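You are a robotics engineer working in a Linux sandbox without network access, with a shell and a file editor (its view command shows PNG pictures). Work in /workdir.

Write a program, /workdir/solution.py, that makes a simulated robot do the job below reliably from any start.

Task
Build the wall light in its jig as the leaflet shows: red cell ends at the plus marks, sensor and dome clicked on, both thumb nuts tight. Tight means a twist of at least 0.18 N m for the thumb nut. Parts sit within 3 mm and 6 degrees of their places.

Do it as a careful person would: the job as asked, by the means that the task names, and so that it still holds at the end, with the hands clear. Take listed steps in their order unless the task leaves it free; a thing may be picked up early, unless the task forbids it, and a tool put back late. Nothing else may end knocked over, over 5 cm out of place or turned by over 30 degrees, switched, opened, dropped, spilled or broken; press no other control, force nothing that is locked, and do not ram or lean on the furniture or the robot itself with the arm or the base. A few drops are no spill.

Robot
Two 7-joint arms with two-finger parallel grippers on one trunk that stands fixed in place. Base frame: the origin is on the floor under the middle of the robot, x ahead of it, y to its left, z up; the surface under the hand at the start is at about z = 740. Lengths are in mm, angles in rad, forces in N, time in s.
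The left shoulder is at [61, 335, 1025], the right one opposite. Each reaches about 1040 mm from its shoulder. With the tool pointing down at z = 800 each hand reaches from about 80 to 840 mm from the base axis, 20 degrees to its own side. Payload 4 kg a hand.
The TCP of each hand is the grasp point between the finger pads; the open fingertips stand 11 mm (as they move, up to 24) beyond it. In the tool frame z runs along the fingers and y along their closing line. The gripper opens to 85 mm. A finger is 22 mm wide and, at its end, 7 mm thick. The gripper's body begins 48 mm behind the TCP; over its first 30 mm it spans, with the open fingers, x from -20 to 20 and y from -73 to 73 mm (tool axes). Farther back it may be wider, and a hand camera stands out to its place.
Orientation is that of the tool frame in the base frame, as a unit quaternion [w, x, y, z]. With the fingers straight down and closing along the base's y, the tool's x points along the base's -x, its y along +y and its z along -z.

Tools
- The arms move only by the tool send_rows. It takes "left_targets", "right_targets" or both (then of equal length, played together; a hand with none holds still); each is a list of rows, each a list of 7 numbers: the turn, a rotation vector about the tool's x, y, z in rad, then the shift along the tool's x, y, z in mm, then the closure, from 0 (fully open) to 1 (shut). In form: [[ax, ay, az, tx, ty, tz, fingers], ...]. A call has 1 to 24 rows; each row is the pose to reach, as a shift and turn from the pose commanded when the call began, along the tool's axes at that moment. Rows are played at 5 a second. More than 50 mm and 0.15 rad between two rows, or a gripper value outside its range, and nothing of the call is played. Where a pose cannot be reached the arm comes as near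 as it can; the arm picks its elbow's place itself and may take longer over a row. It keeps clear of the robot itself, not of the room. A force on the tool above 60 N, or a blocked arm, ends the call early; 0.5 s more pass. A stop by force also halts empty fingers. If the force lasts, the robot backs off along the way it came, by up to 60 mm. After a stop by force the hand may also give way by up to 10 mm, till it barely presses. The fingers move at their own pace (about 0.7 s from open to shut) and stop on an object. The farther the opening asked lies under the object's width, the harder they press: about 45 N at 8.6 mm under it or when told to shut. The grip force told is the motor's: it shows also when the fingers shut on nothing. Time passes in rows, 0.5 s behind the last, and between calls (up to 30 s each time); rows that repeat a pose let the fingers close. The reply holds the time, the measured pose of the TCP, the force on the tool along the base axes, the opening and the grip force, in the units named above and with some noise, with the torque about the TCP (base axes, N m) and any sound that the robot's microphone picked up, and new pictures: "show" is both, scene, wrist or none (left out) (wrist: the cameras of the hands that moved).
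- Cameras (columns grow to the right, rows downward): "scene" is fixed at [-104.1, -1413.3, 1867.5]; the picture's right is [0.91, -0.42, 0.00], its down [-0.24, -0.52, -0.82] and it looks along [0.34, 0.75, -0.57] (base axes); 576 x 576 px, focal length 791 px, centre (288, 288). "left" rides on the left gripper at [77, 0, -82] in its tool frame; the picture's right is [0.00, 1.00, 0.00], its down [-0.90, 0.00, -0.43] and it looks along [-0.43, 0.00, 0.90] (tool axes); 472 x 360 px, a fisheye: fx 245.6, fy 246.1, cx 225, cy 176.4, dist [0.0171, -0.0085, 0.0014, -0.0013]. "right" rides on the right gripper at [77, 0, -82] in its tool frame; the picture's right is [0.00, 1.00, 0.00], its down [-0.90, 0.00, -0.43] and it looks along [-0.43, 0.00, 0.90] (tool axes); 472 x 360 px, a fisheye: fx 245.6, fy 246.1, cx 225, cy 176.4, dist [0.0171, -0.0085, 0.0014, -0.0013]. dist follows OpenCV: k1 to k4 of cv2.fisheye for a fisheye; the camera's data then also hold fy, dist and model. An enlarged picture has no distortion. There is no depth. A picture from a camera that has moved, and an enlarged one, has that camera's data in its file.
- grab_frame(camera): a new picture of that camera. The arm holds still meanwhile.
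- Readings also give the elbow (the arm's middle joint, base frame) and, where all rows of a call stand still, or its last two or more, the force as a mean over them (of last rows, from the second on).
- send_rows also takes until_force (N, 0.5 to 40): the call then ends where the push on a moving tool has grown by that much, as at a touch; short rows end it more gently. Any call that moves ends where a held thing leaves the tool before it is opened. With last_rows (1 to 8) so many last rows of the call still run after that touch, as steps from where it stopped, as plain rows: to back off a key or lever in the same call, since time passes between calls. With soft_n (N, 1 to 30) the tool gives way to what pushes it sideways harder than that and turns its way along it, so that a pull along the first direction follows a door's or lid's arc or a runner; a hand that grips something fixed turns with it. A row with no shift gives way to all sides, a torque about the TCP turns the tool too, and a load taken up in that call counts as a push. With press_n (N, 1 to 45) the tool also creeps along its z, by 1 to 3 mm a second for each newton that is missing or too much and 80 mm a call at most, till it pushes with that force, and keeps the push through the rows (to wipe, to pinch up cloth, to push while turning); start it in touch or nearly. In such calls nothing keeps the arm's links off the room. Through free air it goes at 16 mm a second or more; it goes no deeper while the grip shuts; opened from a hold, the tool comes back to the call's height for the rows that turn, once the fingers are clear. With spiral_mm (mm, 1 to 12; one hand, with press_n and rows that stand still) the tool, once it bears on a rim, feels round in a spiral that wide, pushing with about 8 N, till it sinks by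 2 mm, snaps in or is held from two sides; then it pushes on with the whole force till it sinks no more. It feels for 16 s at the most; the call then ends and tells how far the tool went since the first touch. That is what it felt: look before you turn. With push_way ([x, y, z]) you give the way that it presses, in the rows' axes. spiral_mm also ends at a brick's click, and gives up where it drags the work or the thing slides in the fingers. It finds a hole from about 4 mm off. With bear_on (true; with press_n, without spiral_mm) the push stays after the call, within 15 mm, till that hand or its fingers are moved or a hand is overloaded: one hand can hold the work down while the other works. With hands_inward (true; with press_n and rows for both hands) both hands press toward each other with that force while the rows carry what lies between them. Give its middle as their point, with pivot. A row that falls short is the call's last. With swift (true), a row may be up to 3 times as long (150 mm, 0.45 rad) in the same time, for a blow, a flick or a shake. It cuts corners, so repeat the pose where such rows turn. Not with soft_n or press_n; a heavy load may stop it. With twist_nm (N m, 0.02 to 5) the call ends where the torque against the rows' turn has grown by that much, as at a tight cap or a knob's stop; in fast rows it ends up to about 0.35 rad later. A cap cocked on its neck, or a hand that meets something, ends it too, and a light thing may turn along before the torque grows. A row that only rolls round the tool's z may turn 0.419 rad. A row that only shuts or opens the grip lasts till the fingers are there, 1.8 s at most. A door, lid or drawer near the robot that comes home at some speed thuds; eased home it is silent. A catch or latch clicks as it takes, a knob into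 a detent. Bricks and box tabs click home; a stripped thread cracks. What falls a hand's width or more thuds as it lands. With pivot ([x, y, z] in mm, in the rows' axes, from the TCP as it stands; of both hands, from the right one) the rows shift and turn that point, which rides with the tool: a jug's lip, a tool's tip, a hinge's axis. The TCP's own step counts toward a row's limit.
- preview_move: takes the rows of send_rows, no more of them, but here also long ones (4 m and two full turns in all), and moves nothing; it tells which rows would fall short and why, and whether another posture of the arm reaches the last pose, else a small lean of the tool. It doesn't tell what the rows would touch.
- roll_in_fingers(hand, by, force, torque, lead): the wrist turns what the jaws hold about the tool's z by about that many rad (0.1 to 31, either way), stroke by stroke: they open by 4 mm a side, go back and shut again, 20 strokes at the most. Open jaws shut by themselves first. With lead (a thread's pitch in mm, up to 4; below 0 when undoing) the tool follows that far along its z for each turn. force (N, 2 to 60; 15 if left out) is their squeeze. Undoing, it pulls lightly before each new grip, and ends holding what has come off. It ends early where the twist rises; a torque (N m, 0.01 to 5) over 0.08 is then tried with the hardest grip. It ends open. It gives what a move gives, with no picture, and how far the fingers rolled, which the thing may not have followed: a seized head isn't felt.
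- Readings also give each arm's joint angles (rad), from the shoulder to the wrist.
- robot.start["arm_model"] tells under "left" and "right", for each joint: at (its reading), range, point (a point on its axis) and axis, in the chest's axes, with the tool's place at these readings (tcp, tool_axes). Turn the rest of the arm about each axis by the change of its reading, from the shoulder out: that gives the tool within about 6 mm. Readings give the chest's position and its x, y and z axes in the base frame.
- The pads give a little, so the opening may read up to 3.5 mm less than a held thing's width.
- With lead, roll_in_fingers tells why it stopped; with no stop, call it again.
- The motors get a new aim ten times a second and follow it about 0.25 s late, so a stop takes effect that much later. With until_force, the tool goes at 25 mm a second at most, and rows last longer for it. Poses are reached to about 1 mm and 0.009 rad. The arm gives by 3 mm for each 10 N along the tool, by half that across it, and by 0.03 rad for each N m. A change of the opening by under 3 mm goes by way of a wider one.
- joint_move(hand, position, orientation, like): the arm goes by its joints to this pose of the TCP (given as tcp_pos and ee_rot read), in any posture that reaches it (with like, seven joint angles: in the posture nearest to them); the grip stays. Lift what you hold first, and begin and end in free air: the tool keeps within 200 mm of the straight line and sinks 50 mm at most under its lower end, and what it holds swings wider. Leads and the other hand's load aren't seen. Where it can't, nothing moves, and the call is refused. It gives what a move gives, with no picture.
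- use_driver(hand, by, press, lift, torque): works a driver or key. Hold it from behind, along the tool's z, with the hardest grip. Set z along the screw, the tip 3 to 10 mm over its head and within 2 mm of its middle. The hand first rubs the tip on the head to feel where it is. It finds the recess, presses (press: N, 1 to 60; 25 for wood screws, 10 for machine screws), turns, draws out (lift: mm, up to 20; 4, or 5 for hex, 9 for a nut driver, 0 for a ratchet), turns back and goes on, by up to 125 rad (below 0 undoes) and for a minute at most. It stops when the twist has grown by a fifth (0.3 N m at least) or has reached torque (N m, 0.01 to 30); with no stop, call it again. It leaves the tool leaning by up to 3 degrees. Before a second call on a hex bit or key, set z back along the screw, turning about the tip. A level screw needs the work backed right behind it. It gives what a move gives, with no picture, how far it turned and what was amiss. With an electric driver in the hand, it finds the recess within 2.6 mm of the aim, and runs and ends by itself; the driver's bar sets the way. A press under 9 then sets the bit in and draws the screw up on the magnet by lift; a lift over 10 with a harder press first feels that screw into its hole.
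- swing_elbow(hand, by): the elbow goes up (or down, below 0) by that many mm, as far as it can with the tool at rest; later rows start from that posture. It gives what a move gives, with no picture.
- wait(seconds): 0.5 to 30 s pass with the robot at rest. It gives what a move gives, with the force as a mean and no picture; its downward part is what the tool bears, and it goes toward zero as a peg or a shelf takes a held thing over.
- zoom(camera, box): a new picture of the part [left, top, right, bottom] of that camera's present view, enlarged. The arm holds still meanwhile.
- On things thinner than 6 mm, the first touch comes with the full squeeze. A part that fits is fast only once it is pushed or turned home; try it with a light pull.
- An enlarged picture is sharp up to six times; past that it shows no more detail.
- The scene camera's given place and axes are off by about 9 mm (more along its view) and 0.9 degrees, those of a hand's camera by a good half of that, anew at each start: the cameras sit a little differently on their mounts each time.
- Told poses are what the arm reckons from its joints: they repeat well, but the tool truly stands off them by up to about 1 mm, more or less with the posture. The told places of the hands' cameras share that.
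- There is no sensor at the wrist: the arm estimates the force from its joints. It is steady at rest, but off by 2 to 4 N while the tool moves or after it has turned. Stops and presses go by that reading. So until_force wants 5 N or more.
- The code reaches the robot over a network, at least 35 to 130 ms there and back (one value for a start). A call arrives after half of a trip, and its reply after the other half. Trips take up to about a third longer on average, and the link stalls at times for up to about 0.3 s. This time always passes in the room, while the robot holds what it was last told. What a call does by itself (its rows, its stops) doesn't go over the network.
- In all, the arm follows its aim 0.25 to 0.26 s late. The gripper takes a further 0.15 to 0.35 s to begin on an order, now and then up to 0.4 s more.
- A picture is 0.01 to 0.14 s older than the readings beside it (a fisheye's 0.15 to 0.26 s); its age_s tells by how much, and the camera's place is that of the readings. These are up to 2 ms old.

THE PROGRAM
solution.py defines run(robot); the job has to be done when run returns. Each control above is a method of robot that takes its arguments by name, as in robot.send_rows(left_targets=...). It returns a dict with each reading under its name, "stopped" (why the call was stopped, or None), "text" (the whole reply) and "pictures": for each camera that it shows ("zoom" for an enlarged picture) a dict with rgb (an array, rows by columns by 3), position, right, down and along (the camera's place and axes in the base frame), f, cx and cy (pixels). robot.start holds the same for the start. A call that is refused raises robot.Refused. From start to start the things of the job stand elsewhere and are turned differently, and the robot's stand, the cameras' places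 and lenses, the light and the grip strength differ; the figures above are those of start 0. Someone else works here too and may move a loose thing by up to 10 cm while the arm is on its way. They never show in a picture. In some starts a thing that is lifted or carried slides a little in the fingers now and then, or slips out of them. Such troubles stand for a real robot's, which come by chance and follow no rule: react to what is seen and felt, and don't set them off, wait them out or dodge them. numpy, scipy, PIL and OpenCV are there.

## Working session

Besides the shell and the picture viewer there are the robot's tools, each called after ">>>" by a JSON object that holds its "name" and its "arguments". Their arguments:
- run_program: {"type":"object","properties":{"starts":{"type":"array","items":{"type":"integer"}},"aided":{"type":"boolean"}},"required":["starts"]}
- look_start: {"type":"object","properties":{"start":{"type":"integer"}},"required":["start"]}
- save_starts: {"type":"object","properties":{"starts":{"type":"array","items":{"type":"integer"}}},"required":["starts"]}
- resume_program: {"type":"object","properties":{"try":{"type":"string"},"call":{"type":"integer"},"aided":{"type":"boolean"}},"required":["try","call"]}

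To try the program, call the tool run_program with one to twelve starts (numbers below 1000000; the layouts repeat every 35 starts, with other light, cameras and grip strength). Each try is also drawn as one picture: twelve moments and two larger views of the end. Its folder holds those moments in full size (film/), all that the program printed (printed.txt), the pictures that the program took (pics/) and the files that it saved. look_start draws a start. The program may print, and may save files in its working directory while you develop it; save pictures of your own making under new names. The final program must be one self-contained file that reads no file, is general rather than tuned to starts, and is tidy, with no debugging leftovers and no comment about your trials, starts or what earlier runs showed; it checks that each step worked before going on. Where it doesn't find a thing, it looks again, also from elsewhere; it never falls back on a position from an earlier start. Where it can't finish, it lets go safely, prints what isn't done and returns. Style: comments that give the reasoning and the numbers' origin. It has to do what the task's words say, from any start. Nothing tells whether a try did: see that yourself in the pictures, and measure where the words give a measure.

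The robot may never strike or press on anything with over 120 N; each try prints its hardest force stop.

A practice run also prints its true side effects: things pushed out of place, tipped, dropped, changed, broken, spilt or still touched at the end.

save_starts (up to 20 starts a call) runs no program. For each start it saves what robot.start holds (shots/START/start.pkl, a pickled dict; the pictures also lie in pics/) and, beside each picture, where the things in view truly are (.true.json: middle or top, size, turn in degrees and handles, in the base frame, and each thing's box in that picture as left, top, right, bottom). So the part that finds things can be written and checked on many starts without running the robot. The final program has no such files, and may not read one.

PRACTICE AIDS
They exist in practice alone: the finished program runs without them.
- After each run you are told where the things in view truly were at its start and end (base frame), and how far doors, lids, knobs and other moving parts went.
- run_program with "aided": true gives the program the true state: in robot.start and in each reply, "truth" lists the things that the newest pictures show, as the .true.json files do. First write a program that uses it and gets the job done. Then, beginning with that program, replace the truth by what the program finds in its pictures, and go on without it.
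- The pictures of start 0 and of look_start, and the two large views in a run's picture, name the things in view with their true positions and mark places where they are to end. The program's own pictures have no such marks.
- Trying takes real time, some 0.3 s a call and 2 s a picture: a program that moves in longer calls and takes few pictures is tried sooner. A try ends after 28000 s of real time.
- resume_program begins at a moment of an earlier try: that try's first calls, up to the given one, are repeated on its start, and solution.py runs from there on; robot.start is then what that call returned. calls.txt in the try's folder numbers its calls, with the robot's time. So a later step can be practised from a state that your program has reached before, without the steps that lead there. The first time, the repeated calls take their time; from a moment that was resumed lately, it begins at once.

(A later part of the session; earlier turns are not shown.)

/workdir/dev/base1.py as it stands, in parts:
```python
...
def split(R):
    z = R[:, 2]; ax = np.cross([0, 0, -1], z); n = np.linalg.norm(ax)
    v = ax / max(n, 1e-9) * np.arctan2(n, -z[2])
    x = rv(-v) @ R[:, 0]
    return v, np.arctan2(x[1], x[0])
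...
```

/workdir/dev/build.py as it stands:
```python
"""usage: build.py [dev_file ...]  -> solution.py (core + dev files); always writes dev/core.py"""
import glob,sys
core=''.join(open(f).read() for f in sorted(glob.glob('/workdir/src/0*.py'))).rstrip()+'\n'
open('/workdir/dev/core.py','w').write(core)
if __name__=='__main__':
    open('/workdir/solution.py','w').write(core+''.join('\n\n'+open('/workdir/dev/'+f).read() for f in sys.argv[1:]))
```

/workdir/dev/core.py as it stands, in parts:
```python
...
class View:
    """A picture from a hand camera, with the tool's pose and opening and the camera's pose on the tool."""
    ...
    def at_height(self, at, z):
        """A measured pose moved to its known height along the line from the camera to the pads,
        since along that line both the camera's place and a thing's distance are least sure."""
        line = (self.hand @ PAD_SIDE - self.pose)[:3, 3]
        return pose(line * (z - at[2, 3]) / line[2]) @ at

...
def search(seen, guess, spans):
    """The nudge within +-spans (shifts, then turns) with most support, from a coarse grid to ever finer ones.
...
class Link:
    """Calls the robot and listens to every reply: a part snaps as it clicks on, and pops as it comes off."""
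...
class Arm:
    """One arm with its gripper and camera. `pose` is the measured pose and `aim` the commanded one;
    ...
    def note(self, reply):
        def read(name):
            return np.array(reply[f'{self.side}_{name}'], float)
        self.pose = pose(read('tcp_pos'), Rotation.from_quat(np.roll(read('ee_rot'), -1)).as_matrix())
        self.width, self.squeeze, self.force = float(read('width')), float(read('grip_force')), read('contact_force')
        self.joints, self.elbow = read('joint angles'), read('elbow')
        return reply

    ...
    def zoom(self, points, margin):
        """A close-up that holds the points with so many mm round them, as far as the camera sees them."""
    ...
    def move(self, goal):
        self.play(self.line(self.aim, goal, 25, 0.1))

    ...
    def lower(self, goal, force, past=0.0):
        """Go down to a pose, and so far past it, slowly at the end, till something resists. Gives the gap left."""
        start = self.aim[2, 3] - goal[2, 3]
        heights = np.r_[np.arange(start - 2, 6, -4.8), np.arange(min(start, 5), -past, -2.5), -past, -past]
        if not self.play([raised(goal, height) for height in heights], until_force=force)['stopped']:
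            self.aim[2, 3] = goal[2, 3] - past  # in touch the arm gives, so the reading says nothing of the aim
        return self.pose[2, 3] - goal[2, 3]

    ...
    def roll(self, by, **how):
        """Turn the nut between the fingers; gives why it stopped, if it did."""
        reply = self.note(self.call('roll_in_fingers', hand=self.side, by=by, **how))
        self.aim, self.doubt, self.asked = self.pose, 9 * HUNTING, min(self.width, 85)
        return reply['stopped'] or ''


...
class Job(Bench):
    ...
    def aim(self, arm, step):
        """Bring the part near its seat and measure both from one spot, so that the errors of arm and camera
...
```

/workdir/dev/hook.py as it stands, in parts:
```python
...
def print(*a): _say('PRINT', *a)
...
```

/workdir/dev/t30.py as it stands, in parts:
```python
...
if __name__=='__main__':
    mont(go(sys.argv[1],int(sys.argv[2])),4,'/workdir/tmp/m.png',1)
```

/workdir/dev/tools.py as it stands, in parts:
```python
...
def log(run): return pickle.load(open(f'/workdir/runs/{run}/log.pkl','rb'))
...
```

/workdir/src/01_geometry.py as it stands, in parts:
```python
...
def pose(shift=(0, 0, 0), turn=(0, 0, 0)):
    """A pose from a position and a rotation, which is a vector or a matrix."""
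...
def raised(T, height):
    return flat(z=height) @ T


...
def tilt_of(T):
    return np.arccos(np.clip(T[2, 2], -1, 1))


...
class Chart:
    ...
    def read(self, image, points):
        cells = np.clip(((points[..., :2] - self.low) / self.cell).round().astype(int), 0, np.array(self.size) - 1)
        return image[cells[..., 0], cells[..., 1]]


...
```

```bash
cd /workdir; cat > dev/mp.py <<'E'
"""mp.py RUN_startS cols size from to : montage of the program's own pictures"""
import sys,glob,cv2,numpy as np
run,cols,size,a,b=sys.argv[1],*map(int,sys.argv[2:6])
fs=[f for f in sorted(glob.glob(f'/workdir/runs/{run}/pics/*.png')) if a<=int(f.split('/')[-1].split('_')[0])<=b]
ims=[]
for f in fs:
    im=cv2.resize(cv2.imread(f),(size,size),interpolation=cv2.INTER_AREA); cv2.putText(im,f.split('/')[-1][:-4],(3,14),0,0.45,(0,0,255),1); ims.append(im)
while len(ims)%cols: ims.append(0*ims[0])
cv2.imwrite('/workdir/tmp/m.png',np.vstack([np.hstack(ims[i:i+cols]) for i in range(0,len(ims),cols)]))
E
python dev/mp.py 040_start41 7 190 352 484
```

```text
(no output)
```

View /workdir/tmp/m.png

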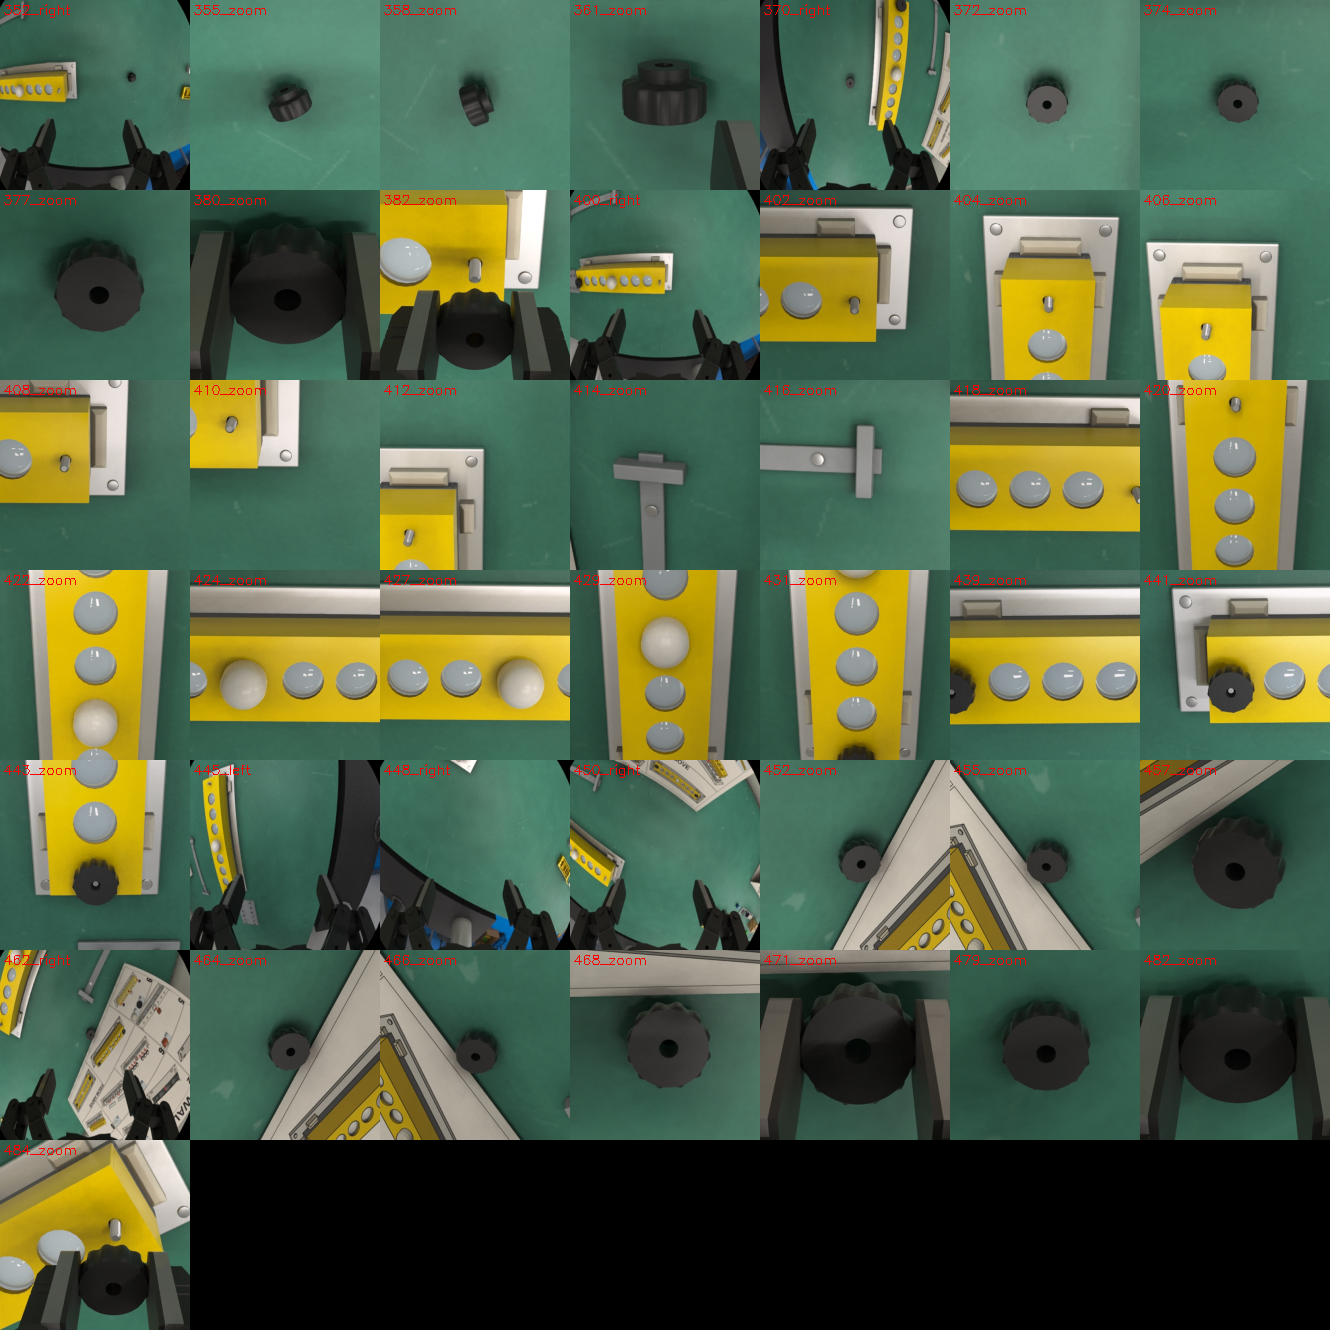

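```bash
cd /workdir; cat > solution.py <<'E'
def run(robot):
    print(robot.start['text'])
    r = robot.zoom(camera='right', box=[150, 170, 300, 320])
    for t in r.get('truth', []): print(t)
    r = robot.grab_frame(camera='right')
    r = robot.grab_frame(camera='scene')
    r = robot.zoom(camera='scene', box=[240, 270, 336, 366])
    print(r['text'])
E
```

```text
(no output)
```

>>> {"name": "resume_program", "arguments": {"try": "040_start41", "call": 350, "aided": true}}

```text
start 41: the program ran to its end; ended at 787 s after 4 calls; force stops 0; side effects: wl nut is still touched; picture: runs/041_start41/film.png
truly, at the start (base frame, mm): back case middle [632.0, 239.0, 771.0], turned -90.0 degrees; light hood middle [609.0, -127.0, 761.0], turned 88.0 degrees; lamp strip middle [715.0, 140.0, 755.0], turned -90.0 degrees; lithium cell middle [386.0, 279.0, 749.0], turned 106.0 degrees; lithium cell middle [508.0, 314.0, 753.0], turned 0.0 degrees; lithium cell middle [510.0, 214.0, 749.0], turned 0.0 degrees; driver board middle [449.0, 451.0, 749.0], turned 110.0 degrees; reflector cup middle [587.0, -374.0, 748.0], turned -5.0 degrees; reflector cup middle [687.0, -47.0, 748.0], turned 142.0 degrees; reflector cup middle [692.0, -238.0, 748.0], turned -169.0 degrees; reflector cup middle [412.0, -57.0, 748.0], turned 66.0 degrees; reflector cup middle [541.0, -317.0, 748.0], turned -131.0 degrees; reflector cup middle [817.0, -310.0, 748.0], turned 43.0 degrees; triple lens middle [424.0, 79.0, 745.0], turned 84.0 degrees; triple lens middle [689.0, -150.0, 745.0], turned 99.0 degrees; sensor block middle [447.0, 181.0, 749.0], turned 100.0 degrees
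truly, at the end (base frame, mm): back case middle [534.0, 40.0, 777.0], turned -90.0 degrees; light hood middle [534.0, 40.0, 779.0], turned 90.0 degrees; lamp strip middle [534.0, 39.0, 774.0], turned -90.0 degrees; lithium cell middle [533.0, -16.0, 759.0], turned -90.0 degrees; lithium cell middle [533.0, 53.0, 759.0], turned -90.0 degrees; lithium cell middle [533.0, 122.0, 759.0], turned -90.0 degrees; driver board middle [534.0, -66.0, 759.0], turned 90.0 degrees; reflector cup middle [534.0, -25.0, 781.0], turned -5.0 degrees; reflector cup middle [534.0, 74.0, 781.0], turned 143.0 degrees; reflector cup middle [534.0, 105.0, 781.0], turned -107.0 degrees; reflector cup middle [534.0, 136.0, 781.0], turned 65.0 degrees; reflector cup middle [534.0, 6.0, 781.0], turned -131.0 degrees; reflector cup middle [535.0, -56.0, 781.0], turned 117.0 degrees; triple lens middle [535.0, 105.0, 787.0], turned 90.0 degrees; triple lens middle [535.0, -25.0, 787.0], turned 90.0 degrees; sensor block middle [534.0, 39.0, 782.0], turned 90.0 degrees
.0], [0.0, 1.0, -0.0001], [0.0, 0.0001, 1.0]]
stopped in row 4 (right hand): the force on the tool changed by as much as was asked; the commanded pose now lies on the row's line, as far along as the tool got
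{'name': 'back case', 'centre': [534.0, 40.0, 779.0], 'size': [280.0, 54.0, 62.0], 'yaw': -90.0, 'tilt': 1, 'foot_top_z': [746.0, 812.0]}
{'name': 'light hood', 'centre': [534.0, 40.0, 781.0], 'size': [280.0, 54.0, 41.0], 'yaw': 90.0, 'tilt': 1, 'foot_top_z': [758.0, 804.0]}
{'name': 'lamp strip', 'centre': [534.0, 39.0, 776.0], 'size': [269.0, 40.0, 6.0], 'yaw': -90.0, 'tilt': 1, 'foot_top_z': [771.0, 782.0]}
{'name': 'lithium cell', 'centre': [533.0, -16.0, 762.0], 'size': [65.0, 18.0, 18.0], 'yaw': -90.0, 'tilt': 12, 'foot_top_z': [751.0, 773.0]}
{'name': 'lithium cell', 'centre': [533.0, 53.0, 761.0], 'size': [65.0, 18.0, 18.0], 'yaw': -90.0, 'tilt': 10, 'foot_top_z': [750.0, 772.0]}
{'name': 'lithium cell', 'centre': [533.0, 122.0, 760.0], 'size': [65.0, 18.0, 18.0], 'yaw': -90.0, 'tilt': 169, 'foot_top_z': [749.0, 771.0]}
{'name': 'driver board', 'centre': [534.0, -66.0, 763.0], 'size': [26.0, 36.0, 18.0], 'yaw': 90.0, 'tilt': 1, 'foot_top_z': [753.0, 772.0]}
{'name': 'reflector cup', 'centre': [534.0, -25.0, 784.0], 'size': [27.0, 27.0, 16.0], 'yaw': -5.0, 'tilt': 1, 'foot_top_z': [776.0, 792.0]}
{'name': 'reflector cup', 'centre': [534.0, 74.0, 783.0], 'size': [27.0, 27.0, 16.0], 'yaw': 143.0, 'tilt': 1, 'foot_top_z': [774.0, 791.0]}
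{'name': 'reflector cup', 'centre': [534.0, 105.0, 782.0], 'size': [27.0, 27.0, 16.0], 'yaw': -107.0, 'tilt': 1, 'foot_top_z': [774.0, 790.0]}
{'name': 'reflector cup', 'centre': [534.0, 136.0, 782.0], 'size': [27.0, 27.0, 16.0], 'yaw': 65.0, 'tilt': 1, 'foot_top_z': [773.0, 790.0]}
{'name': 'reflector cup', 'centre': [534.0, 6.0, 784.0], 'size': [27.0, 27.0, 16.0], 'yaw': -131.0, 'tilt': 1, 'foot_top_z': [775.0, 792.0]}
{'name': 'reflector cup', 'centre': [535.0, -56.0, 784.0], 'size': [27.0, 27.0, 16.0], 'yaw': 118.0, 'tilt': 1, 'foot_top_z': [776.0, 793.0]}
{'name': 'triple lens', 'centre': [535.0, 105.0, 788.0], 'size': [92.0, 33.0, 11.0], 'yaw': 90.0, 'tilt': 1, 'foot_top_z': [781.0, 794.0]}
{'name': 'triple lens', 'centre': [535.0, -25.0, 789.0], 'size': [92.0, 33.0, 11.0], 'yaw': 90.0, 'tilt': 1, 'foot_top_z': [783.0, 796.0]}
{'name': 'sensor block', 'centre': [534.0, 40.0, 784.0], 'size': [20.0, 20.0, 18.0], 'yaw': 90.0, 'tilt': 1, 'foot_top_z': [775.0, 794.0]}
6.00 times; it has an f, cx and cy of its own
```

```bash
cd /workdir; head -c 1500 runs/041_start41/printed.txt; ls runs/041_start41/pics; python dev/mp.py 041_start41 2 500 0 999
```

```text
time: 786.8
left_tcp_pos: [399.7, 429.6, 890.7]
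left_ee_rot: [0.0, 0.989, -0.15, -0.001]
left_contact_force: [2.4, -2.1, 1.9]
left_torque: [0.23, 0.42, 0.15]
left_width: 43.1
left_grip_force: 0.0
left_joint angles: [-0.349, 0.326, -0.077, 2.039, 0.035, 0.78, 0.553]
left_elbow: [184.0, 381.0, 1424.0]
right_tcp_pos: [534.1, -86.6, 829.0]
right_ee_rot: [0.001, 1.0, -0.001, -0.001]
right_contact_force: [-2.4, 4.4, -2.6]
right_torque: [-0.51, -0.34, 0.07]
right_width: 24.9
right_grip_force: 25.4
right_joint angles: [0.759, 0.785, 0.499, 1.503, -0.424, 0.965, -0.141]
right_elbow: [281.0, -127.9, 1319.9]
right joints allow a turn about the tool's z of: [3.316, -4.189]
chest position: [0.1, 0.0, 1024.7]
chest axes: [[1.0, 0.0, 0.0], [0.0, 1.0, -0.0001], [0.0, 0.0001, 1.0]]
stopped in row 4 (right hand): the force on the tool changed by as much as was asked; the commanded pose now lies on the row's line, as far along as the tool got
{'name': 'back case', 'centre': [534.0, 40.0, 779.0], 'size': [280.0, 54.0, 62.0], 'yaw': -90.0, 'tilt': 1, 'foot_top_z': [746.0, 812.0]}
{'name': 'light hood', 'centre': [534.0, 40.0, 781.0], 'size': [280.0, 54.0, 41.0], 'yaw': 90.0, 'tilt': 1, 'foot_top_z': [758.0, 804.0]}
{'name': 'lamp strip', 'centre': [534.0, 39.0, 776.0], 'size': [269.0, 40.0, 6.0], 'yaw': -90.0, 'tilt': 1, 'foot_top_z': [771.0, 782.0]}
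{'name': 'lithium cell', 'centre': [533.0, -16.0, 762.0], 'size': [65.0, 18.0, 18.0], 'yaw': -90.0, 'tilt': 12, 'foot_top_z': [751.0, 773.0]}
{'name396_zoom.json
396_zoom.png
397_right.json
397_right.png
398_scene.json
398_scene.png
399_zoom.json
399_zoom.png
```

View /workdir/tmp/m.png

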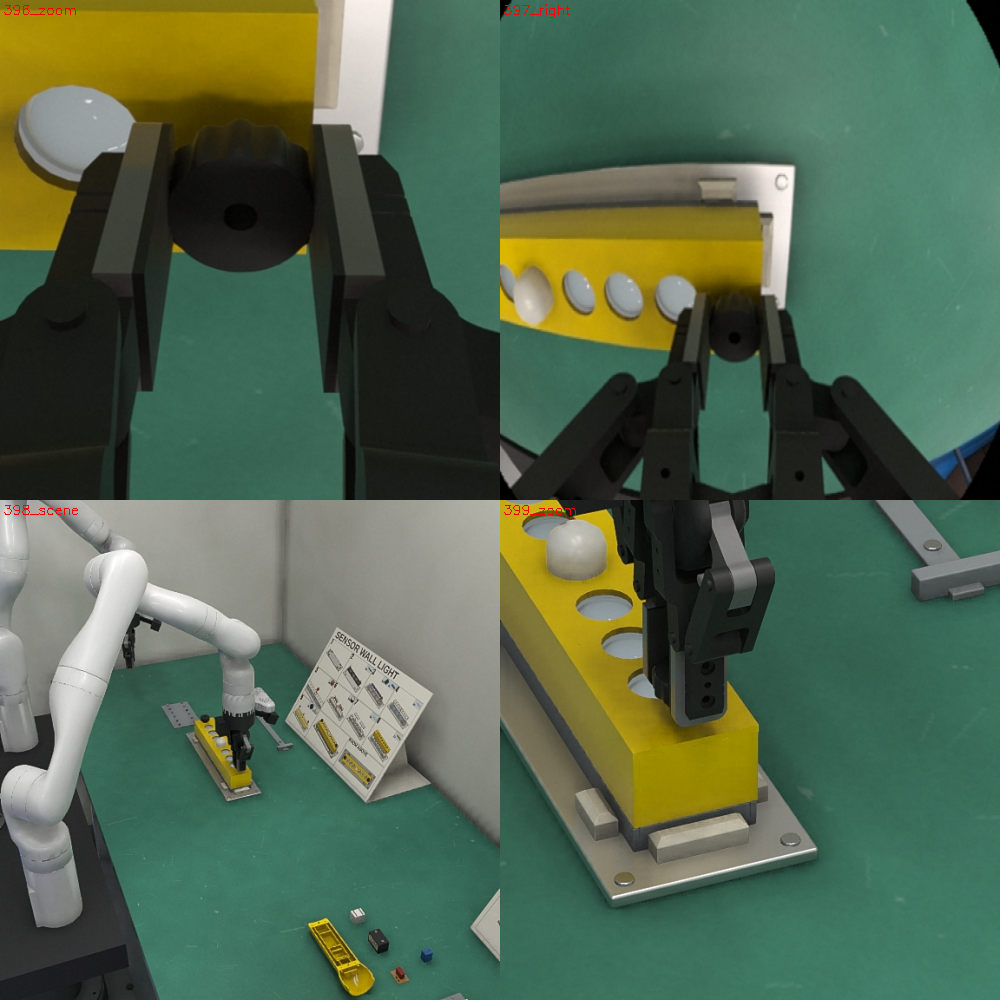

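```bash
cd /workdir; cat > dev/x41.py <<'E'
def run(robot):
    np.set_printoptions(suppress=True, precision=1)
    print(robot.start['text'].split('\n')[-1])
    call = Link(robot); arm = Arm(call, robot.start, 'right'); arm.asked = 16.2
    def look(tag):
        r = robot.zoom(camera='right', box=[200, 205, 250, 255])
        print(tag, r.get('time'), arm.pose[:3, 3], arm.force, arm.width, arm.squeeze, [(t['name'][-4:], t['centre'], t.get('tilt'), t['foot_top_z']) for t in r.get('truth', []) if t['name'] in ('thumb nut', 'back case')])
    look('start')
    arm.note(robot.wait(seconds=1)); look('waited')
    for k in range(2):
        arm.move(raised(arm.aim, 2.5)); look('up')
    goal = raised(arm.aim, 823 - arm.aim[2, 3])
    for k in range(3):
        print(arm.lower(goal, 7, past=2)); look('low')
E
cd dev; python build.py x41.py
```

```text
(no output)
```

>>> {"name": "resume_program", "arguments": {"try": "040_start41", "call": 340, "aided": true}}

```text
start 41: the program ran to its end; ended at 785 s after 14 calls; force stops 0; side effects: wl nut is still touched; picture: runs/042_start41/film.png
truly, at the start (base frame, mm): back case middle [632.0, 239.0, 771.0], turned -90.0 degrees; light hood middle [609.0, -127.0, 761.0], turned 88.0 degrees; lamp strip middle [715.0, 140.0, 755.0], turned -90.0 degrees; lithium cell middle [386.0, 279.0, 749.0], turned 106.0 degrees; lithium cell middle [508.0, 314.0, 753.0], turned 0.0 degrees; lithium cell middle [510.0, 214.0, 749.0], turned 0.0 degrees; driver board middle [449.0, 451.0, 749.0], turned 110.0 degrees; reflector cup middle [587.0, -374.0, 748.0], turned -5.0 degrees; reflector cup middle [687.0, -47.0, 748.0], turned 142.0 degrees; reflector cup middle [692.0, -238.0, 748.0], turned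 -169.0 degrees; reflector cup middle [412.0, -57.0, 748.0], turned 66.0 degrees; reflector cup middle [541.0, -317.0, 748.0], turned -131.0 degrees; reflector cup middle [817.0, -310.0, 748.0], turned 43.0 degrees; triple lens middle [424.0, 79.0, 745.0], turned 84.0 degrees; triple lens middle [689.0, -150.0, 745.0], turned 99.0 degrees; sensor block middle [447.0, 181.0, 749.0], turned 100.0 degrees
truly, at the end (base frame, mm): back case middle [533.0, 40.0, 777.0], turned -90.0 degrees; light hood middle [534.0, 40.0, 779.0], turned 90.0 degrees; lamp strip middle [534.0, 39.0, 774.0], turned -90.0 degrees; lithium cell middle [533.0, -16.0, 759.0], turned -90.0 degrees; lithium cell middle [534.0, 54.0, 759.0], turned -90.0 degrees; lithium cell middle [533.0, 122.0, 759.0], turned -90.0 degrees; driver board middle [533.0, -66.0, 759.0], turned 90.0 degrees; reflector cup middle [534.0, -25.0, 781.0], turned -5.0 degrees; reflector cup middle [534.0, 73.0, 781.0], turned 143.0 degrees; reflector cup middle [534.0, 105.0, 781.0], turned -107.0 degrees; reflector cup middle [534.0, 136.0, 781.0], turned 65.0 degrees; reflector cup middle [534.0, 6.0, 781.0], turned -131.0 degrees; reflector cup middle [534.0, -57.0, 781.0], turned 118.0 degrees; triple lens middle [535.0, 105.0, 786.0], turned 90.0 degrees; triple lens middle [535.0, -26.0, 786.0], turned 90.0 degrees; sensor block middle [534.0, 39.0, 782.0], turned 90.0 degrees
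stopped in row 7 (right hand): the force on the tool changed by as much as was asked; the commanded pose now lies on the row's line, as far along as the tool got
start None [535.4 -87.1 832.4] [-0.6  1.3  3. ] 24.9 25.4 [('case', [533.0, 40.0, 777.0], 0, [746.0, 807.0])]
waited None [535.3 -87.1 832.4] [-0.3  1.1  3. ] 24.9 25.6 [('case', [533.0, 40.0, 777.0], 0, [746.0, 807.0])]
up None [535.3 -87.2 834.7] [-1.   1.8  2.1] 24.9 25.0 [('case', [533.0, 40.0, 777.0], 0, [746.0, 807.0])]
up None [534.9 -87.4 837.8] [-1.3  3.1  1.6] 24.9 26.0 [('case', [533.0, 40.0, 777.0], 0, [746.0, 807.0])]
9.600000000000023
low None [535.4 -86.9 832.6] [1.5 0.2 1. ] 24.9 26.1 [('case', [533.0, 40.0, 777.0], 0, [746.0, 807.0])]
9.600000000000023
low None [535.4 -87.  832.6] [ 0.6 -1.7  0. ] 24.9 25.8 [('case', [533.0, 40.0, 777.0], 0, [746.0, 807.0])]
9.600000000000023
low None [535.4 -87.2 832.6] [ 0.5 -0.7  1.1] 24.9 25.5 [('case', [533.0, 40.0, 777.0], 0, [746.0, 807.0])]
```

```bash
cd /workdir; cat > dev/x41.py <<'E'
def run(robot):
    np.set_printoptions(suppress=True, precision=1)
    call = Link(robot); arm = Arm(call, robot.start, 'right'); arm.asked = 16.2
    out = open('out.txt', 'w')
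    def look(tag):
        r = robot.zoom(camera='right', box=[150, 170, 300, 320])
        print(tag, arm.pose[:3, 3], arm.force, arm.width, arm.squeeze, [(t['name'][-4:], t['centre'], t.get('tilt'), t['foot_top_z']) for t in r.get('truth', []) if t['name'] in ('thumb nut', 'back case')], file=out, flush=True)
    look('start')
    for k in range(3):
        arm.note(robot.wait(seconds=0.5)); look('waited')
    for k in range(6):
        why = arm.roll(2.0, torque=0.21, lead=0.8); look(why)
E
cd dev; python build.py x41.py
```

```text
(no output)
```

>>> {"name": "resume_program", "arguments": {"try": "040_start41", "call": 350, "aided": true}}

```text
start 41: the program ran to its end; ended at 810 s after 20 calls; force stops 0; side effects: none; picture: runs/043_start41/film.png
truly, at the start (base frame, mm): back case middle [632.0, 239.0, 771.0], turned -90.0 degrees; light hood middle [609.0, -127.0, 761.0], turned 88.0 degrees; lamp strip middle [715.0, 140.0, 755.0], turned -90.0 degrees; lithium cell middle [386.0, 279.0, 749.0], turned 106.0 degrees; lithium cell middle [508.0, 314.0, 753.0], turned 0.0 degrees; lithium cell middle [510.0, 214.0, 749.0], turned 0.0 degrees; driver board middle [449.0, 451.0, 749.0], turned 110.0 degrees; reflector cup middle [587.0, -374.0, 748.0], turned -5.0 degrees; reflector cup middle [687.0, -47.0, 748.0], turned 142.0 degrees; reflector cup middle [692.0, -238.0, 748.0], turned -169.0 degrees; reflector cup middle [412.0, -57.0, 748.0], turned 66.0 degrees; reflector cup middle [541.0, -317.0, 748.0], turned -131.0 degrees; reflector cup middle [817.0, -310.0, 748.0], turned 43.0 degrees; triple lens middle [424.0, 79.0, 745.0], turned 84.0 degrees; triple lens middle [689.0, -150.0, 745.0], turned 99.0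 degrees; sensor block middle [447.0, 181.0, 749.0], turned 100.0 degrees
truly, at the end (base frame, mm): back case middle [534.0, 40.0, 777.0], turned -90.0 degrees; light hood middle [534.0, 40.0, 779.0], turned 90.0 degrees; triple lens middle [535.0, 105.0, 786.0], turned 90.0 degrees; triple lens middle [535.0, -25.0, 786.0], turned 90.0 degrees; thumb nut middle [533.0, 167.0, 803.0], turned -39.0 degrees; thumb nut middle [539.0, -128.0, 753.0], turned -63.0 degrees; wall light leaflet middle [880.0, -38.0, 873.0], turned -87.0 degrees
```

```bash
cd /workdir; cat runs/043_start41/out.txt; python dev/mp.py 043_start41 6 200 0 999
```

```text
start [534.1 -86.6 829. ] [-2.4  4.4 -2.6] 24.9 25.4 [('case', [534.0, 40.0, 777.0], 0, [746.0, 808.0]), (' nut', [534.0, 167.0, 803.0], 0, [795.0, 810.0]), (' nut', [534.0, -87.0, 813.0], 1, [805.0, 820.0])]
waited [534.4 -88.  831.3] [-2.7  2.5 -0.7] 24.9 25.8 [('case', [534.0, 40.0, 777.0], 0, [746.0, 808.0]), (' nut', [534.0, 167.0, 803.0], 0, [795.0, 810.0]), (' nut', [534.0, -88.0, 814.0], 0, [806.0, 821.0])]
waited [534.5 -88.  831.5] [-2.7  2.3 -0.2] 24.9 26.1 [('case', [534.0, 40.0, 777.0], 0, [746.0, 808.0]), (' nut', [534.0, 167.0, 803.0], 0, [795.0, 810.0]), (' nut', [534.0, -88.0, 814.0], 0, [806.0, 822.0])]
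waited [534.6 -87.9 831.5] [-2.7  2.4  0. ] 24.9 25.4 [('case', [534.0, 40.0, 777.0], 0, [746.0, 808.0]), (' nut', [534.0, 167.0, 803.0], 0, [795.0, 810.0]), (' nut', [534.0, -88.0, 814.0], 0, [806.0, 822.0])]
 [535.8 -94.2 832.5] [-2.5  0.6 -1.1] 37.6 0.1 [('case', [534.0, 40.0, 777.0], 0, [746.0, 807.0]), (' nut', [533.0, 167.0, 803.0], 0, [795.0, 810.0]), (' nut', [539.0, -128.0, 753.0], 152, [738.0, 767.0])]
the jaws are shut, and hold nothing [535.8 -94.2 832.4] [-2.2 -0.6 -1. ] 0.0 21.4 [('case', [534.0, 40.0, 777.0], 0, [746.0, 807.0]), (' nut', [533.0, 167.0, 803.0], 0, [795.0, 810.0]), (' nut', [539.0, -128.0, 753.0], 152, [738.0, 767.0])]
the jaws are shut, and hold nothing [535.8 -94.2 832.4] [-2.3 -0.4 -1. ] 0.0 21.2 [('case', [534.0, 40.0, 777.0], 0, [746.0, 807.0]), (' nut', [533.0, 167.0, 803.0], 0, [795.0, 810.0]), (' nut', [539.0, -128.0, 753.0], 152, [738.0, 767.0])]
the jaws are shut, and hold nothing [535.8 -94.2 832.4] [-2.5 -0.4 -1.5] 0.0 21.1 [('case', [534.0, 40.0, 777.0], 0, [746.0, 807.0]), (' nut', [533.0, 167.0, 803.0], 0, [795.0, 810.0]), (' nut', [539.0, -128.0, 753.0], 152, [738.0, 767.0])]
the jaws are shut, and hold nothing [535.8 -94.2 832.4] [-2.4 -1.  -0.9] 0.0 20.5 [('case', [534.0, 40.0, 777.0], 0, [746.0, 807.0]), (' nut', [533.0, 167.0, 803.0], 0, [795.0, 810.0]), (' nut', [539.0, -128.0, 753.0], 152, [738.0, 767.0])]
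the jaws are shut, and hold nothing [535.8 -94.2 832.4] [-2.5 -0.9 -0.6] 0.0 21.6 [('case', [534.0, 40.0, 777.0], 0, [746.0, 807.0]), (' nut', [533.0, 167.0, 803.0], 0, [795.0, 810.0]), (' nut', [539.0, -128.0, 753.0], 152, [738.0, 767.0])]
```

View /workdir/tmp/m.png

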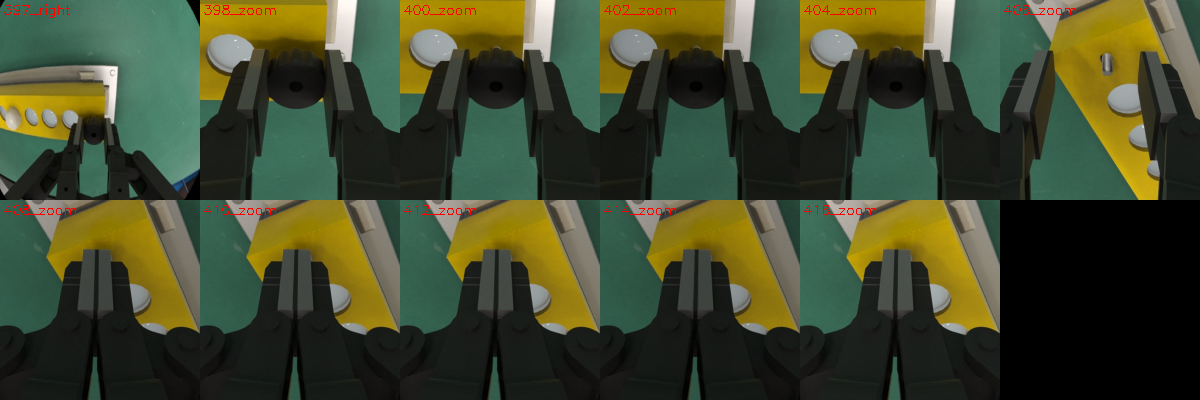

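```bash
cd /workdir/dev; python build.py >/dev/null; cat t.py | head -40; cat ../runs/040_start41/pics/382_zoom.json; ls ../runs/042_start41/pics; for d in ../runs/02[6-9]_* ../runs/03*; do awk '/STEP/{n=($0~/nut/)} n&&/carrier/{c=1} n&&c&&/lowered/{gsub(/.*err=\[/,""); gsub(/\].*/,""); printf "%s ", $3} /INSERT/{if(n)printf "| "; c=0}' $d/out.txt; done
```

```text
import build
from core import *
import core, pickle, time, sys, json
from tools import log, truth, mont
np.set_printoptions(suppress=True, precision=3, linewidth=200)
S12=(0,1,3,6,9,10,13,18,23,26,27,32)
def oldview(d,m=None): return View(d,pose(d['tp'],d['tR']),d['w'],NOM if m is None else m)
def draw(v,items,scale=1,crop=None):
    im=cv2.resize(np.ascontiguousarray(v.rgb[:,:,::-1]).astype(np.uint8),None,fx=scale,fy=scale,interpolation=cv2.INTER_CUBIC)
    for k,(sh,at,*cov) in enumerate(items):
        e=v.outline(sh,at,*cov)
        for u in (v.project(apply(at,e[:,0]))+.5)*scale-.5:
            if 0<=u[0]<im.shape[1]-1 and 0<=u[1]<im.shape[0]-1: im[int(round(u[1])),int(round(u[0]))]=[(255,0,255),(0,255,255),(0,0,255)][k%3]
    return im
NOM=pose([77,0,-82],Rotation.from_matrix(np.array([[0,1,0],[-.903,0,-.43],[-.43,0,.903]]).T).as_matrix())
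def padfix(d): return mount_from_pads(oldview(d))
KINDS={k.name:k for k in KIT}
def vw(L,i,mount=None):
    d=L['views'][i]; return View(d['pic'],d['hand'],d['width'],d['mount'] if mount is None else mount)
def covers_of(f):
    j=Job.__new__(Job); j.fixed=[Thing(KINDS[n],p) for n,p in f['others']]; j.loose=[]; return j.covers(Thing(KINDS[f['kind']],f['guess']))
def showviews(run,ids,cols=4,scale=1,out='/workdir/tmp/m.png',marks=True):
    L=log(run); ims=[]
    for i in ids: ims.append(draw(vw(L,i),[(KINDS[f['kind']].shape,f['at'],covers_of(f)) for f in L['fits'] if f['view']==i and marks],scale))
    mont(ims,cols,out,1,[str(i) for i in ids])
class Replay:
    class Refused(Exception): pass
    def __init__(s,run): L=log(run); s.start=L['start']; s.calls=list(L['calls'])
    def __getattr__(s,n):
        def g(**k):
            m,_,r=s.calls.pop(0); assert m==n,(m,n); return r
        return g
{"position": [611.3, -89.4, 936.9], "right": [-0.0017, -1.0, -0.0062], "down": [-0.9033, -0.0011, 0.4291], "along": [-0.4291, 0.0063, -0.9033], "f": 922.9, "cx": 248.2, "cy": 115.2, "age_s": 0.192}386_right.json
386_right.png
387_zoom.json
387_zoom.png
389_zoom.json
389_zoom.png
391_zoom.json
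391_zoom.png
393_zoom.json
393_zoom.png
395_zoom.json
395_zoom.png
397_zoom.json
397_zoom.png
399_zoom.json
399_zoom.png
11.2 11. 11.1 3.5 | 0. 4.8 | 11.3 11.5 11.9 4.7 | -0.1 -0.3 0.1 4.8 | 5.2 | 0.1 0. -0.4 5. | 4.6 | -0.5 -0.3 -0.5 4.8 | 4.8 | -0.1 -0.1 -1.5 4.8 | 5.4 | -0.7 5.1 | 5.6 | -1.2 -1. 0.3 5.4 | 4.5 | -0.9 4.9 | 5.3 | -0.6 4.6 | 5.3 | 0. 5. | 11.1 4.8 | -0.4 6.4 | 4.9 | 0.4 5.4 | 0.7 -0.3 5.1 | 4.7 | 
```

```bash
cd /workdir/dev; for d in ../runs/02[5-9]_* ../runs/03*; do awk -v D=${d##*/} '/STEP/{n=($0~/nut/); buf=""} n{buf=buf "\n" $0} /INSERT thumb/{ if ($0 !~ /calls=2$/) print D, buf}' $d/out.txt | grep -v "> send" | cut -c1-130; done
```

```text
025_start18 
[268 480] STEP 18 thumb nut
[271 485]   elbow [ 171.9 -439.9 1415. ] -> [ 171.9 -436.1 1416. ]
[272 489] PICK thumb nut [648. 357. 747.] tilt=0 left cost=0.5 open=43 lean=[-0. -0.  0.] yaw=-15
[273 489]   fit#98 v95 thumb nut m=0.67 d=[-1.43  0.43 -0.07] [0 0 0] z=739.9
[274 492]   lowered err=[-0.  -1.1 -1.2] [-1  6 -1] F=[-0.7  0.1 -0.3]
[276 494]   fit#99 v96 thumb nut m=0.19 d=[-0.52  0.56 -0.02] [-4  0  0] z=740.0
[276 494]   gripped w=26.4 dheld=[-0.54  0.64  1.26] [-2 -6  1] F=[-0.6  0.5 -0.8]
[278 499]   fit#100 v97 thumb nut m=0.25 d=[-0.18 -0.07 -0.09] [0 0 0] z=827.3
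[278 499]   fit#101 v97 thumb nut m=0.28 d=[ 2.36 -0.55  4.38] [  9 310   0] z=831.8
[278 499]   hold d=[-0.11 -0.07 -0.  ] [0 0 0]
[278 499]   reg v97 err=[-0.5  0.1  0. ] 2 m=0.50
[278 499]   carrier d=[0.08 0.2  0.  ] [0 0 2] m=0.64
[280 502]   lowered err=[-0.1 -0.9 11.5] [-1  2  0] F=[-0.4  0.7  0.4]
[282 504]   lowered err=[ 0.  -0.1 10.7] [1 0 0] F=[0.6 0.1 0.6]
[284 507]   lowered err=[-0.4 -0.3 10.3] [-1  2  0] F=[-0.8 -0.4  0.9]
[286 510]   lowered err=[ 0.3 -0.2  3.5] [-1  2  0] F=[0.9 0.5 1.3]
[286 510] INSERT thumb nut ok=True calls=8
025_start6 
[282 482] STEP 17 thumb nut
[284 490] PICK thumb nut [721. 377. 747.] tilt=0 left cost=0.5 open=43 lean=[-0. -0.  0.] yaw=-15
[285 490]   fit#96 v99 thumb nut m=0.68 d=[-1.61  1.2  -0.29] [0 0 0] z=739.7
[286 493]   lowered err=[-0.3 -1.7 -1.8] [-2  0 -3] F=[0.5 0.4 1.7]
[288 495]   fit#97 v100 thumb nut m=0.50 d=[-0.66 -0.15  0.81] [6 0 0] z=740.8
[288 495]   gripped w=25.2 dheld=[-1.42 -0.14  0.76] [8 0 3] F=[0.1 0.5 1.1]
[290 499]   fit#98 v101 thumb nut m=0.52 d=[0.38 0.01 0.52] [1 0 0] z=827.8
[290 499]   fit#99 v101 thumb nut m=0.57 d=[1.13 0.21 1.28] [12 -8  0] z=828.6
[290 499]   hold d=[-0.02 -0.01 -0.  ] [1 0 0]
[290 499]   reg v101 err=[-0.5  0.6 -0.1] -2 m=0.64
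[290 499]   carrier d=[-0.05  0.08  0.  ] [ 0  0 -1] m=0.66
[292 502]   lowered err=[-0.7 -0.6 10.7] [0 1 0] F=[-0.9 -0.6  2. ]
[294 505]   lowered err=[-1.4 -0.2  3.9] [-2  1  0] F=[0.1 0.6 2.5]
[294 505] INSERT thumb nut ok=True calls=4
026_start12 
[233 394] STEP 17 thumb nut
[235 403] PICK thumb nut [755. 491. 747.] tilt=0 left cost=2.8 open=43 lean=[-0. -0.  0.] yaw=-15
[236 403]   fit#88 v86 thumb nut m=0.73 d=[-1.71 -0.34 -0.38] [0 0 0] z=739.6
[237 406]   lowered err=[-0.1  0.2 -0.9] [-1  6 -3] F=[0.2 0.9 0.7]
[239 408]   fit#89 v87 thumb nut m=0.65 d=[-0.88  0.04  1.05] [-2  0  0] z=741.0
[239 408]   gripped w=25.3 dheld=[-1.46  0.08  0.45] [ 1 -5  3] F=[-1.  -0.5  0. ]
[241 412]   fit#90 v88 thumb nut m=0.55 d=[0.45 0.07 0.62] [0 1 0] z=828.7
[241 412]   fit#91 v88 thumb nut m=0.57 d=[1.04 0.06 1.22] [-2 -6  0] z=829.3
[241 412]   hold d=[-0.03  0.05  0.  ] [0 1 0]
[241 412]   reg v88 err=[ 1.9  1.9 -0.4] 2 m=0.58
[241 412]   carrier d=[-0.4   0.02  0.  ] [ 0  0 -1] m=0.71
[243 415]   lowered err=[ 0.3 -0.2 11.2] [-2  2  0] F=[-1.1  0.7  1.4]
[245 418]   lowered err=[ 0.1 -0.3 11. ] [-2  2  0] F=[ 0.  -0.6  0.4]
[247 420]   lowered err=[ 0.7  0.4 11.1] [-2  2  0] F=[-0.3  0.6  0.9]
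[249 422]   lowered err=[-0.5 -0.   3.5] [-2 -2  0] F=[0.6 0.  2.6]
[249 422] INSERT thumb nut ok=True calls=8
026_start15 
[329 572] STEP 17 thumb nut
[332 578]   elbow [ 174.2 -425.8 1417.9] -> [ 175.  -425.9 1417.8]
[334 583]   elbow [ 339.9  517.  1278. ] -> [ 343.   502.9 1282.9]
[334 583] PICK thumb nut [617. 540. 747.] tilt=0 left cost=0.5 open=43 lean=[-0. -0.  0.] yaw=-15
[335 583]   fit#102 v107 thumb nut m=0.64 d=[-0.12 -0.68  0.74] [0 0 0] z=740.7
[336 587]   lowered err=[-0.7  0.9  0.3] [-1  4  1] F=[ 1.3 -0.9 -1. ]
[338 588]   fit#103 v108 thumb nut m=0.53 d=[1.14 0.09 1.22] [3 2 0] z=741.2
[338 588]   gripped w=25.6 dheld=[ 0.71  0.02 -0.44] [ 3  8 -1] F=[ 0.7 -1.  -1.6]
[340 593]   fit#104 v109 thumb nut m=0.46 d=[0.63 0.08 0.89] [0 1 0] z=828.6
[340 593]   fit#105 v109 thumb nut m=0.50 d=[0.75 0.15 1.11] [5 8 0] z=828.8
[340 593]   hold d=[-0.02  0.04  0.  ] [0 1 0]
[340 593]   reg v109 err=[-0.6  0.4  1. ] -3 m=0.42
[340 593]   carrier d=[-0.26 -0.6   0.  ] [ 0  0 -1] m=0.58
[342 596]   lowered err=[ 0.7  0.2 11.3] [-1  1  0] F=[0.2 0.  2.1]
[344 598]   lowered err=[ 0.9  0.1 11.5] [-1  1  2] F=[-0.1  0.4  2.5]
[346 600]   lowered err=[ 0.7 -0.  11.9] [ 2 -2  2] F=[-0.3  0.   0.8]
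[348 603]   lowered err=[ 0.6 -0.   4.7] [ 0 -2  0] F=[-1.1  0.8  2. ]
[348 603] INSERT thumb nut ok=True calls=8
028_start22 
[238 402] STEP 17 thumb nut
[239 406] PICK thumb nut [ 596. -370.  747.] tilt=0 right cost=0.4 open=43 lean=[-0. -0.  0.] yaw=-45
[240 406]   fit#90 v88 thumb nut m=0.57 d=[-0.81  0.15 -0.42] [0 0 0] z=739.6
[241 410]   lowered err=[ 0.7 -0.5 -0.1] [3 3 0] F=[0.7 0.1 0.2]
[243 411]   fit#91 v89 thumb nut m=0.51 d=[-0.08 -0.05 -0.16] [7 0 0] z=739.8
[243 411]   gripped w=25.5 dheld=[-0.63 -0.05  0.06] [ 7 -4  1] F=[0.9 0.4 0.1]
[245 415]   fit#92 v90 thumb nut m=0.53 d=[-0.07  0.02 -0.13] [1 0 0] z=827.4
[245 415]   fit#93 v90 thumb nut m=0.57 d=[-0.16  0.22 -0.22] [15  1  0] z=827.3
[245 415]   hold d=[ 0.05  0.03 -0.  ] [1 0 0]
[245 415]   reg v90 err=[-0.1  2.1 -0.6] -6 m=0.51
[245 415]   carrier d=[-0.05  0.02  0.  ] [0 0 1] m=0.75
[247 418]   lowered err=[ 0.4  0.3 11.1] [-3  0  0] F=[-1.6  0.3  0.7]
[249 421]   lowered err=[-1.   0.1  4.8] [-2 -3  0] F=[ 1.3 -0.8  0.8]
[249 421] INSERT thumb nut ok=True calls=4
```

```bash
cd /workdir/dev; cat > t33.py <<'E'
from t import *
import glob,re
rows=[]
for d in sorted(glob.glob('../runs/02[2-9]_*')+glob.glob('../runs/03*')):
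    try: txt=open(d+'/out.txt').read().split('\n')
    except: continue
    if not any('INSERT thumb' in l for l in txt): continue
    L=log(d.split('/')[-1]); n=c=False
    for l in txt:
        if 'STEP' in l: n='nut' in l
        if n and 'carrier' in l: c=True
        if 'INSERT' in l or 'STEP' in l or 'SEAT' in l: c=False
        if n and c and 'lowered' in l:
            k=int(l[1:].split()[0]); e=np.array(re.search(r'err=\[(.*?)\]',l).group(1).split(),float)
            name,a,r=L['calls'][k-1]; side='left' if 'left_targets' in a else 'right'
            R=Rotation.from_quat(np.roll(r[side+'_ee_rot'],-1)).as_matrix()
            t=R.T@e; rows.append((t[0],t[1],e[2])); print(d[8:],side,round(np.degrees(np.arctan2(R[1,0],R[0,0]))),t[:2].round(1),e[2],end=' | ')
rows=np.array(rows); ok=rows[:,2]<8
best=[]
for cx in np.arange(-2,1,.1):
  for cy in np.arange(-1,1,.1):
    for r in np.arange(.6,2.5,.1):
        p=1/(1+np.exp((np.hypot(rows[:,0]-cx,rows[:,1]-cy)-r)/.3)); best.append((np.log(np.where(ok,p,1-p)).sum(),cx,cy,r))
print(); print(np.array(sorted(best)[-5:]), ok.sum(), len(ok), rows[ok].mean(0), rows[~ok].mean(0))
E
python t33.py
```

```text
024_start0 left -15 [-0.4 -0.3] 5.0 | 024_start0 right 15 [-0.4  0.1] 5.0 | 024_start26 left -15 [ 0.  -0.3] 5.3 | 024_start26 left 0 [-0.2  0.1] 5.0 | 025_start1 left -15 [-0.1 -0.1] 5.2 | 025_start1 left -15 [-0.5 -0.4] 4.8 | 025_start18 right -90 [ 0.1 -0.8] 5.2 | 025_start18 left -15 [0.  0.9] 11.5 | 025_start18 left -15 [-0.   0.1] 10.7 | 025_start18 left -15 [-0.4  0.4] 10.3 | 025_start18 left -15 [0.3 0.1] 3.5 | 025_start2 left -15 [0.7 0.3] 4.7 | 025_start23 left -15 [-0.4 -0.2] 5.1 | 025_start23 left -15 [-0.5 -0.2] 5.0 | 025_start5 right -60 [-0.9 -0.2] 3.3 | 025_start5 left -15 [-0.4  0.1] 5.5 | 025_start6 left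 -15 [-0.5  0.8] 10.7 | 025_start6 left -15 [-1.3  0.6] 3.9 | 025_start6 right 15 [-0.3 -0. ] 5.2 | 026_start12 left -15 [0.3 0.1] 11.2 | 026_start12 left -15 [0.1 0.3] 11.0 | 026_start12 left -15 [ 0.5 -0.5] 11.1 | 026_start12 left -15 [-0.5  0.1] 3.5 | 026_start12 right 16 [-1.   0.1] 4.8 | 026_start15 left -15 [ 0.7 -0.3] 11.3 | 026_start15 left -15 [ 0.9 -0.3] 11.5 | 026_start15 left -15 [ 0.8 -0.2] 11.9 | 026_start15 left -15 [ 0.6 -0.2] 4.7 | 026_start15 right 15 [ 0.1 -0.3] 4.8 | 026_start17 left -15 [-0.3 -0. ] 5.2 | 026_start17 right 15 [-0.3 -0.3] 5.0 | 026_start19 left -15 [-0.7  0.3] 4.6 | 026_start19 right 15 [-0.2  0.2] 4.8 | 026_start2 left -15 [ 0.2 -0.1] 4.8 | 026_start2 right 15 [ 0.1 -0.7] 4.8 | 026_start7 right -90 [0.3 0.3] 5.4 | 026_start7 left -15 [-0.6 -0.2] 5.1 | 026_start8 left -15 [-0.1 -0.3] 5.6 | 026_start8 right 15 [-0.4 -0.2] 5.4 | 026_start9 right 15 [-0.2 -0.4] 4.5 | 026_start9 left -15 [-0.6 -0.1] 4.9 | 028_start16 left -15 [0.2 0.6] 5.3 | 028_start16 right 15 [-0.8 -0.4] 4.6 | 028_start20 left -15 [ 0.  -0.3] 5.3 | 028_start20 right 15 [-0.4 -0.4] 5.0 | 028_start22 right -45 [ 0.  -0.4] 11.1 | 028_start22 right -45 [-0.8  0.7] 4.8 | 028_start22 left -15 [-0.2  0.3] 6.4 | 031_start25 left -15 [-0.2 -0.3] 4.9 | 031_start33 right 15 [-0.6 -0.5] 5.4 | 031_start33 left 90 [-0.1 -0.7] 5.1 | 039_start25 right 150 [-0.2 -0.3] 4.7 | 
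[[-18.777  -1.     -0.5     1.6  ]
 [-18.773  -1.2    -0.7     1.8  ]
 [-18.765  -0.9    -0.5     1.5  ]
 [-18.759  -1.     -0.6     1.6  ]
 [-18.738  -1.1    -0.6     1.7  ]] 41 52 [-0.267 -0.1    4.905] [ 0.225  0.079 11.118]
```

```bash
cd /workdir/dev; cat > t34.py <<'E'
from t import *
import glob,collections
D=collections.defaultdict(list)
for d in sorted(glob.glob('../runs/02[68]_*')+glob.glob('../runs/031*')):
    L=log(d.split('/')[-1]); F=L['fits']
    for a,b in zip(F,F[1:]):
        if a['kind']==b['kind'] and a['spans'] is not None and b['spans'] is not None and a['spans'][0]==10 and tuple(b['spans'][:2])==(5,1) and tilt_of(a['at'])<.03:
            va,vb=[View.__new__(View) for _ in 'ab']
            for v,f in ((va,a),(vb,b)): x=L['views'][f['view']]; v.hand=x['hand']; v.pose=x['hand']@x['mount']
            if vb.hand[2,2]>-.99: continue
            z=a['guess'][2,3]; A=va.at_height(a['at'],z); B=vb.at_height(b['at'],z)
            D[a['kind']].append([*(vb.hand[:3,:3].T@(B-A)[:3,3])[:2],a['at'][2,3]-z,b['at'][2,3]-z])
for k,v in D.items(): print(k,len(v),np.mean(v,0).round(2),np.std(v,0).round(2))
E
python t34.py; grep -h -A12 '"thumb nut"' ../shots/0/pics/*scene*.true.json | tr -d ' \n' | cut -c1-300
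```

```text
driver board 23 [ 0.09 -0.03 -0.52 -0.25] [0.34 0.47 0.74 0.4 ]
cell 56 [ 0.34 -0.14  0.41  0.17] [0.3  0.36 0.49 0.52]
sensor 21 [-0.11 -0.03  0.07  0.1 ] [0.31 0.37 0.95 0.32]
reflector cup 110 [-0.05 -0.01 -0.24 -0.08] [0.4  0.39 0.4  0.47]
dome 12 [-0.22  0.15 -0.23 -0.36] [0.59 0.22 0.39 0.37]
thumb nut 30 [-0.43 -0.07 -0.31  0.17] [0.47 0.45 0.42 0.39]
lens 31 [-0.11  0.03 -0.25  0.02] [0.27 0.48 0.41 0.34]
```

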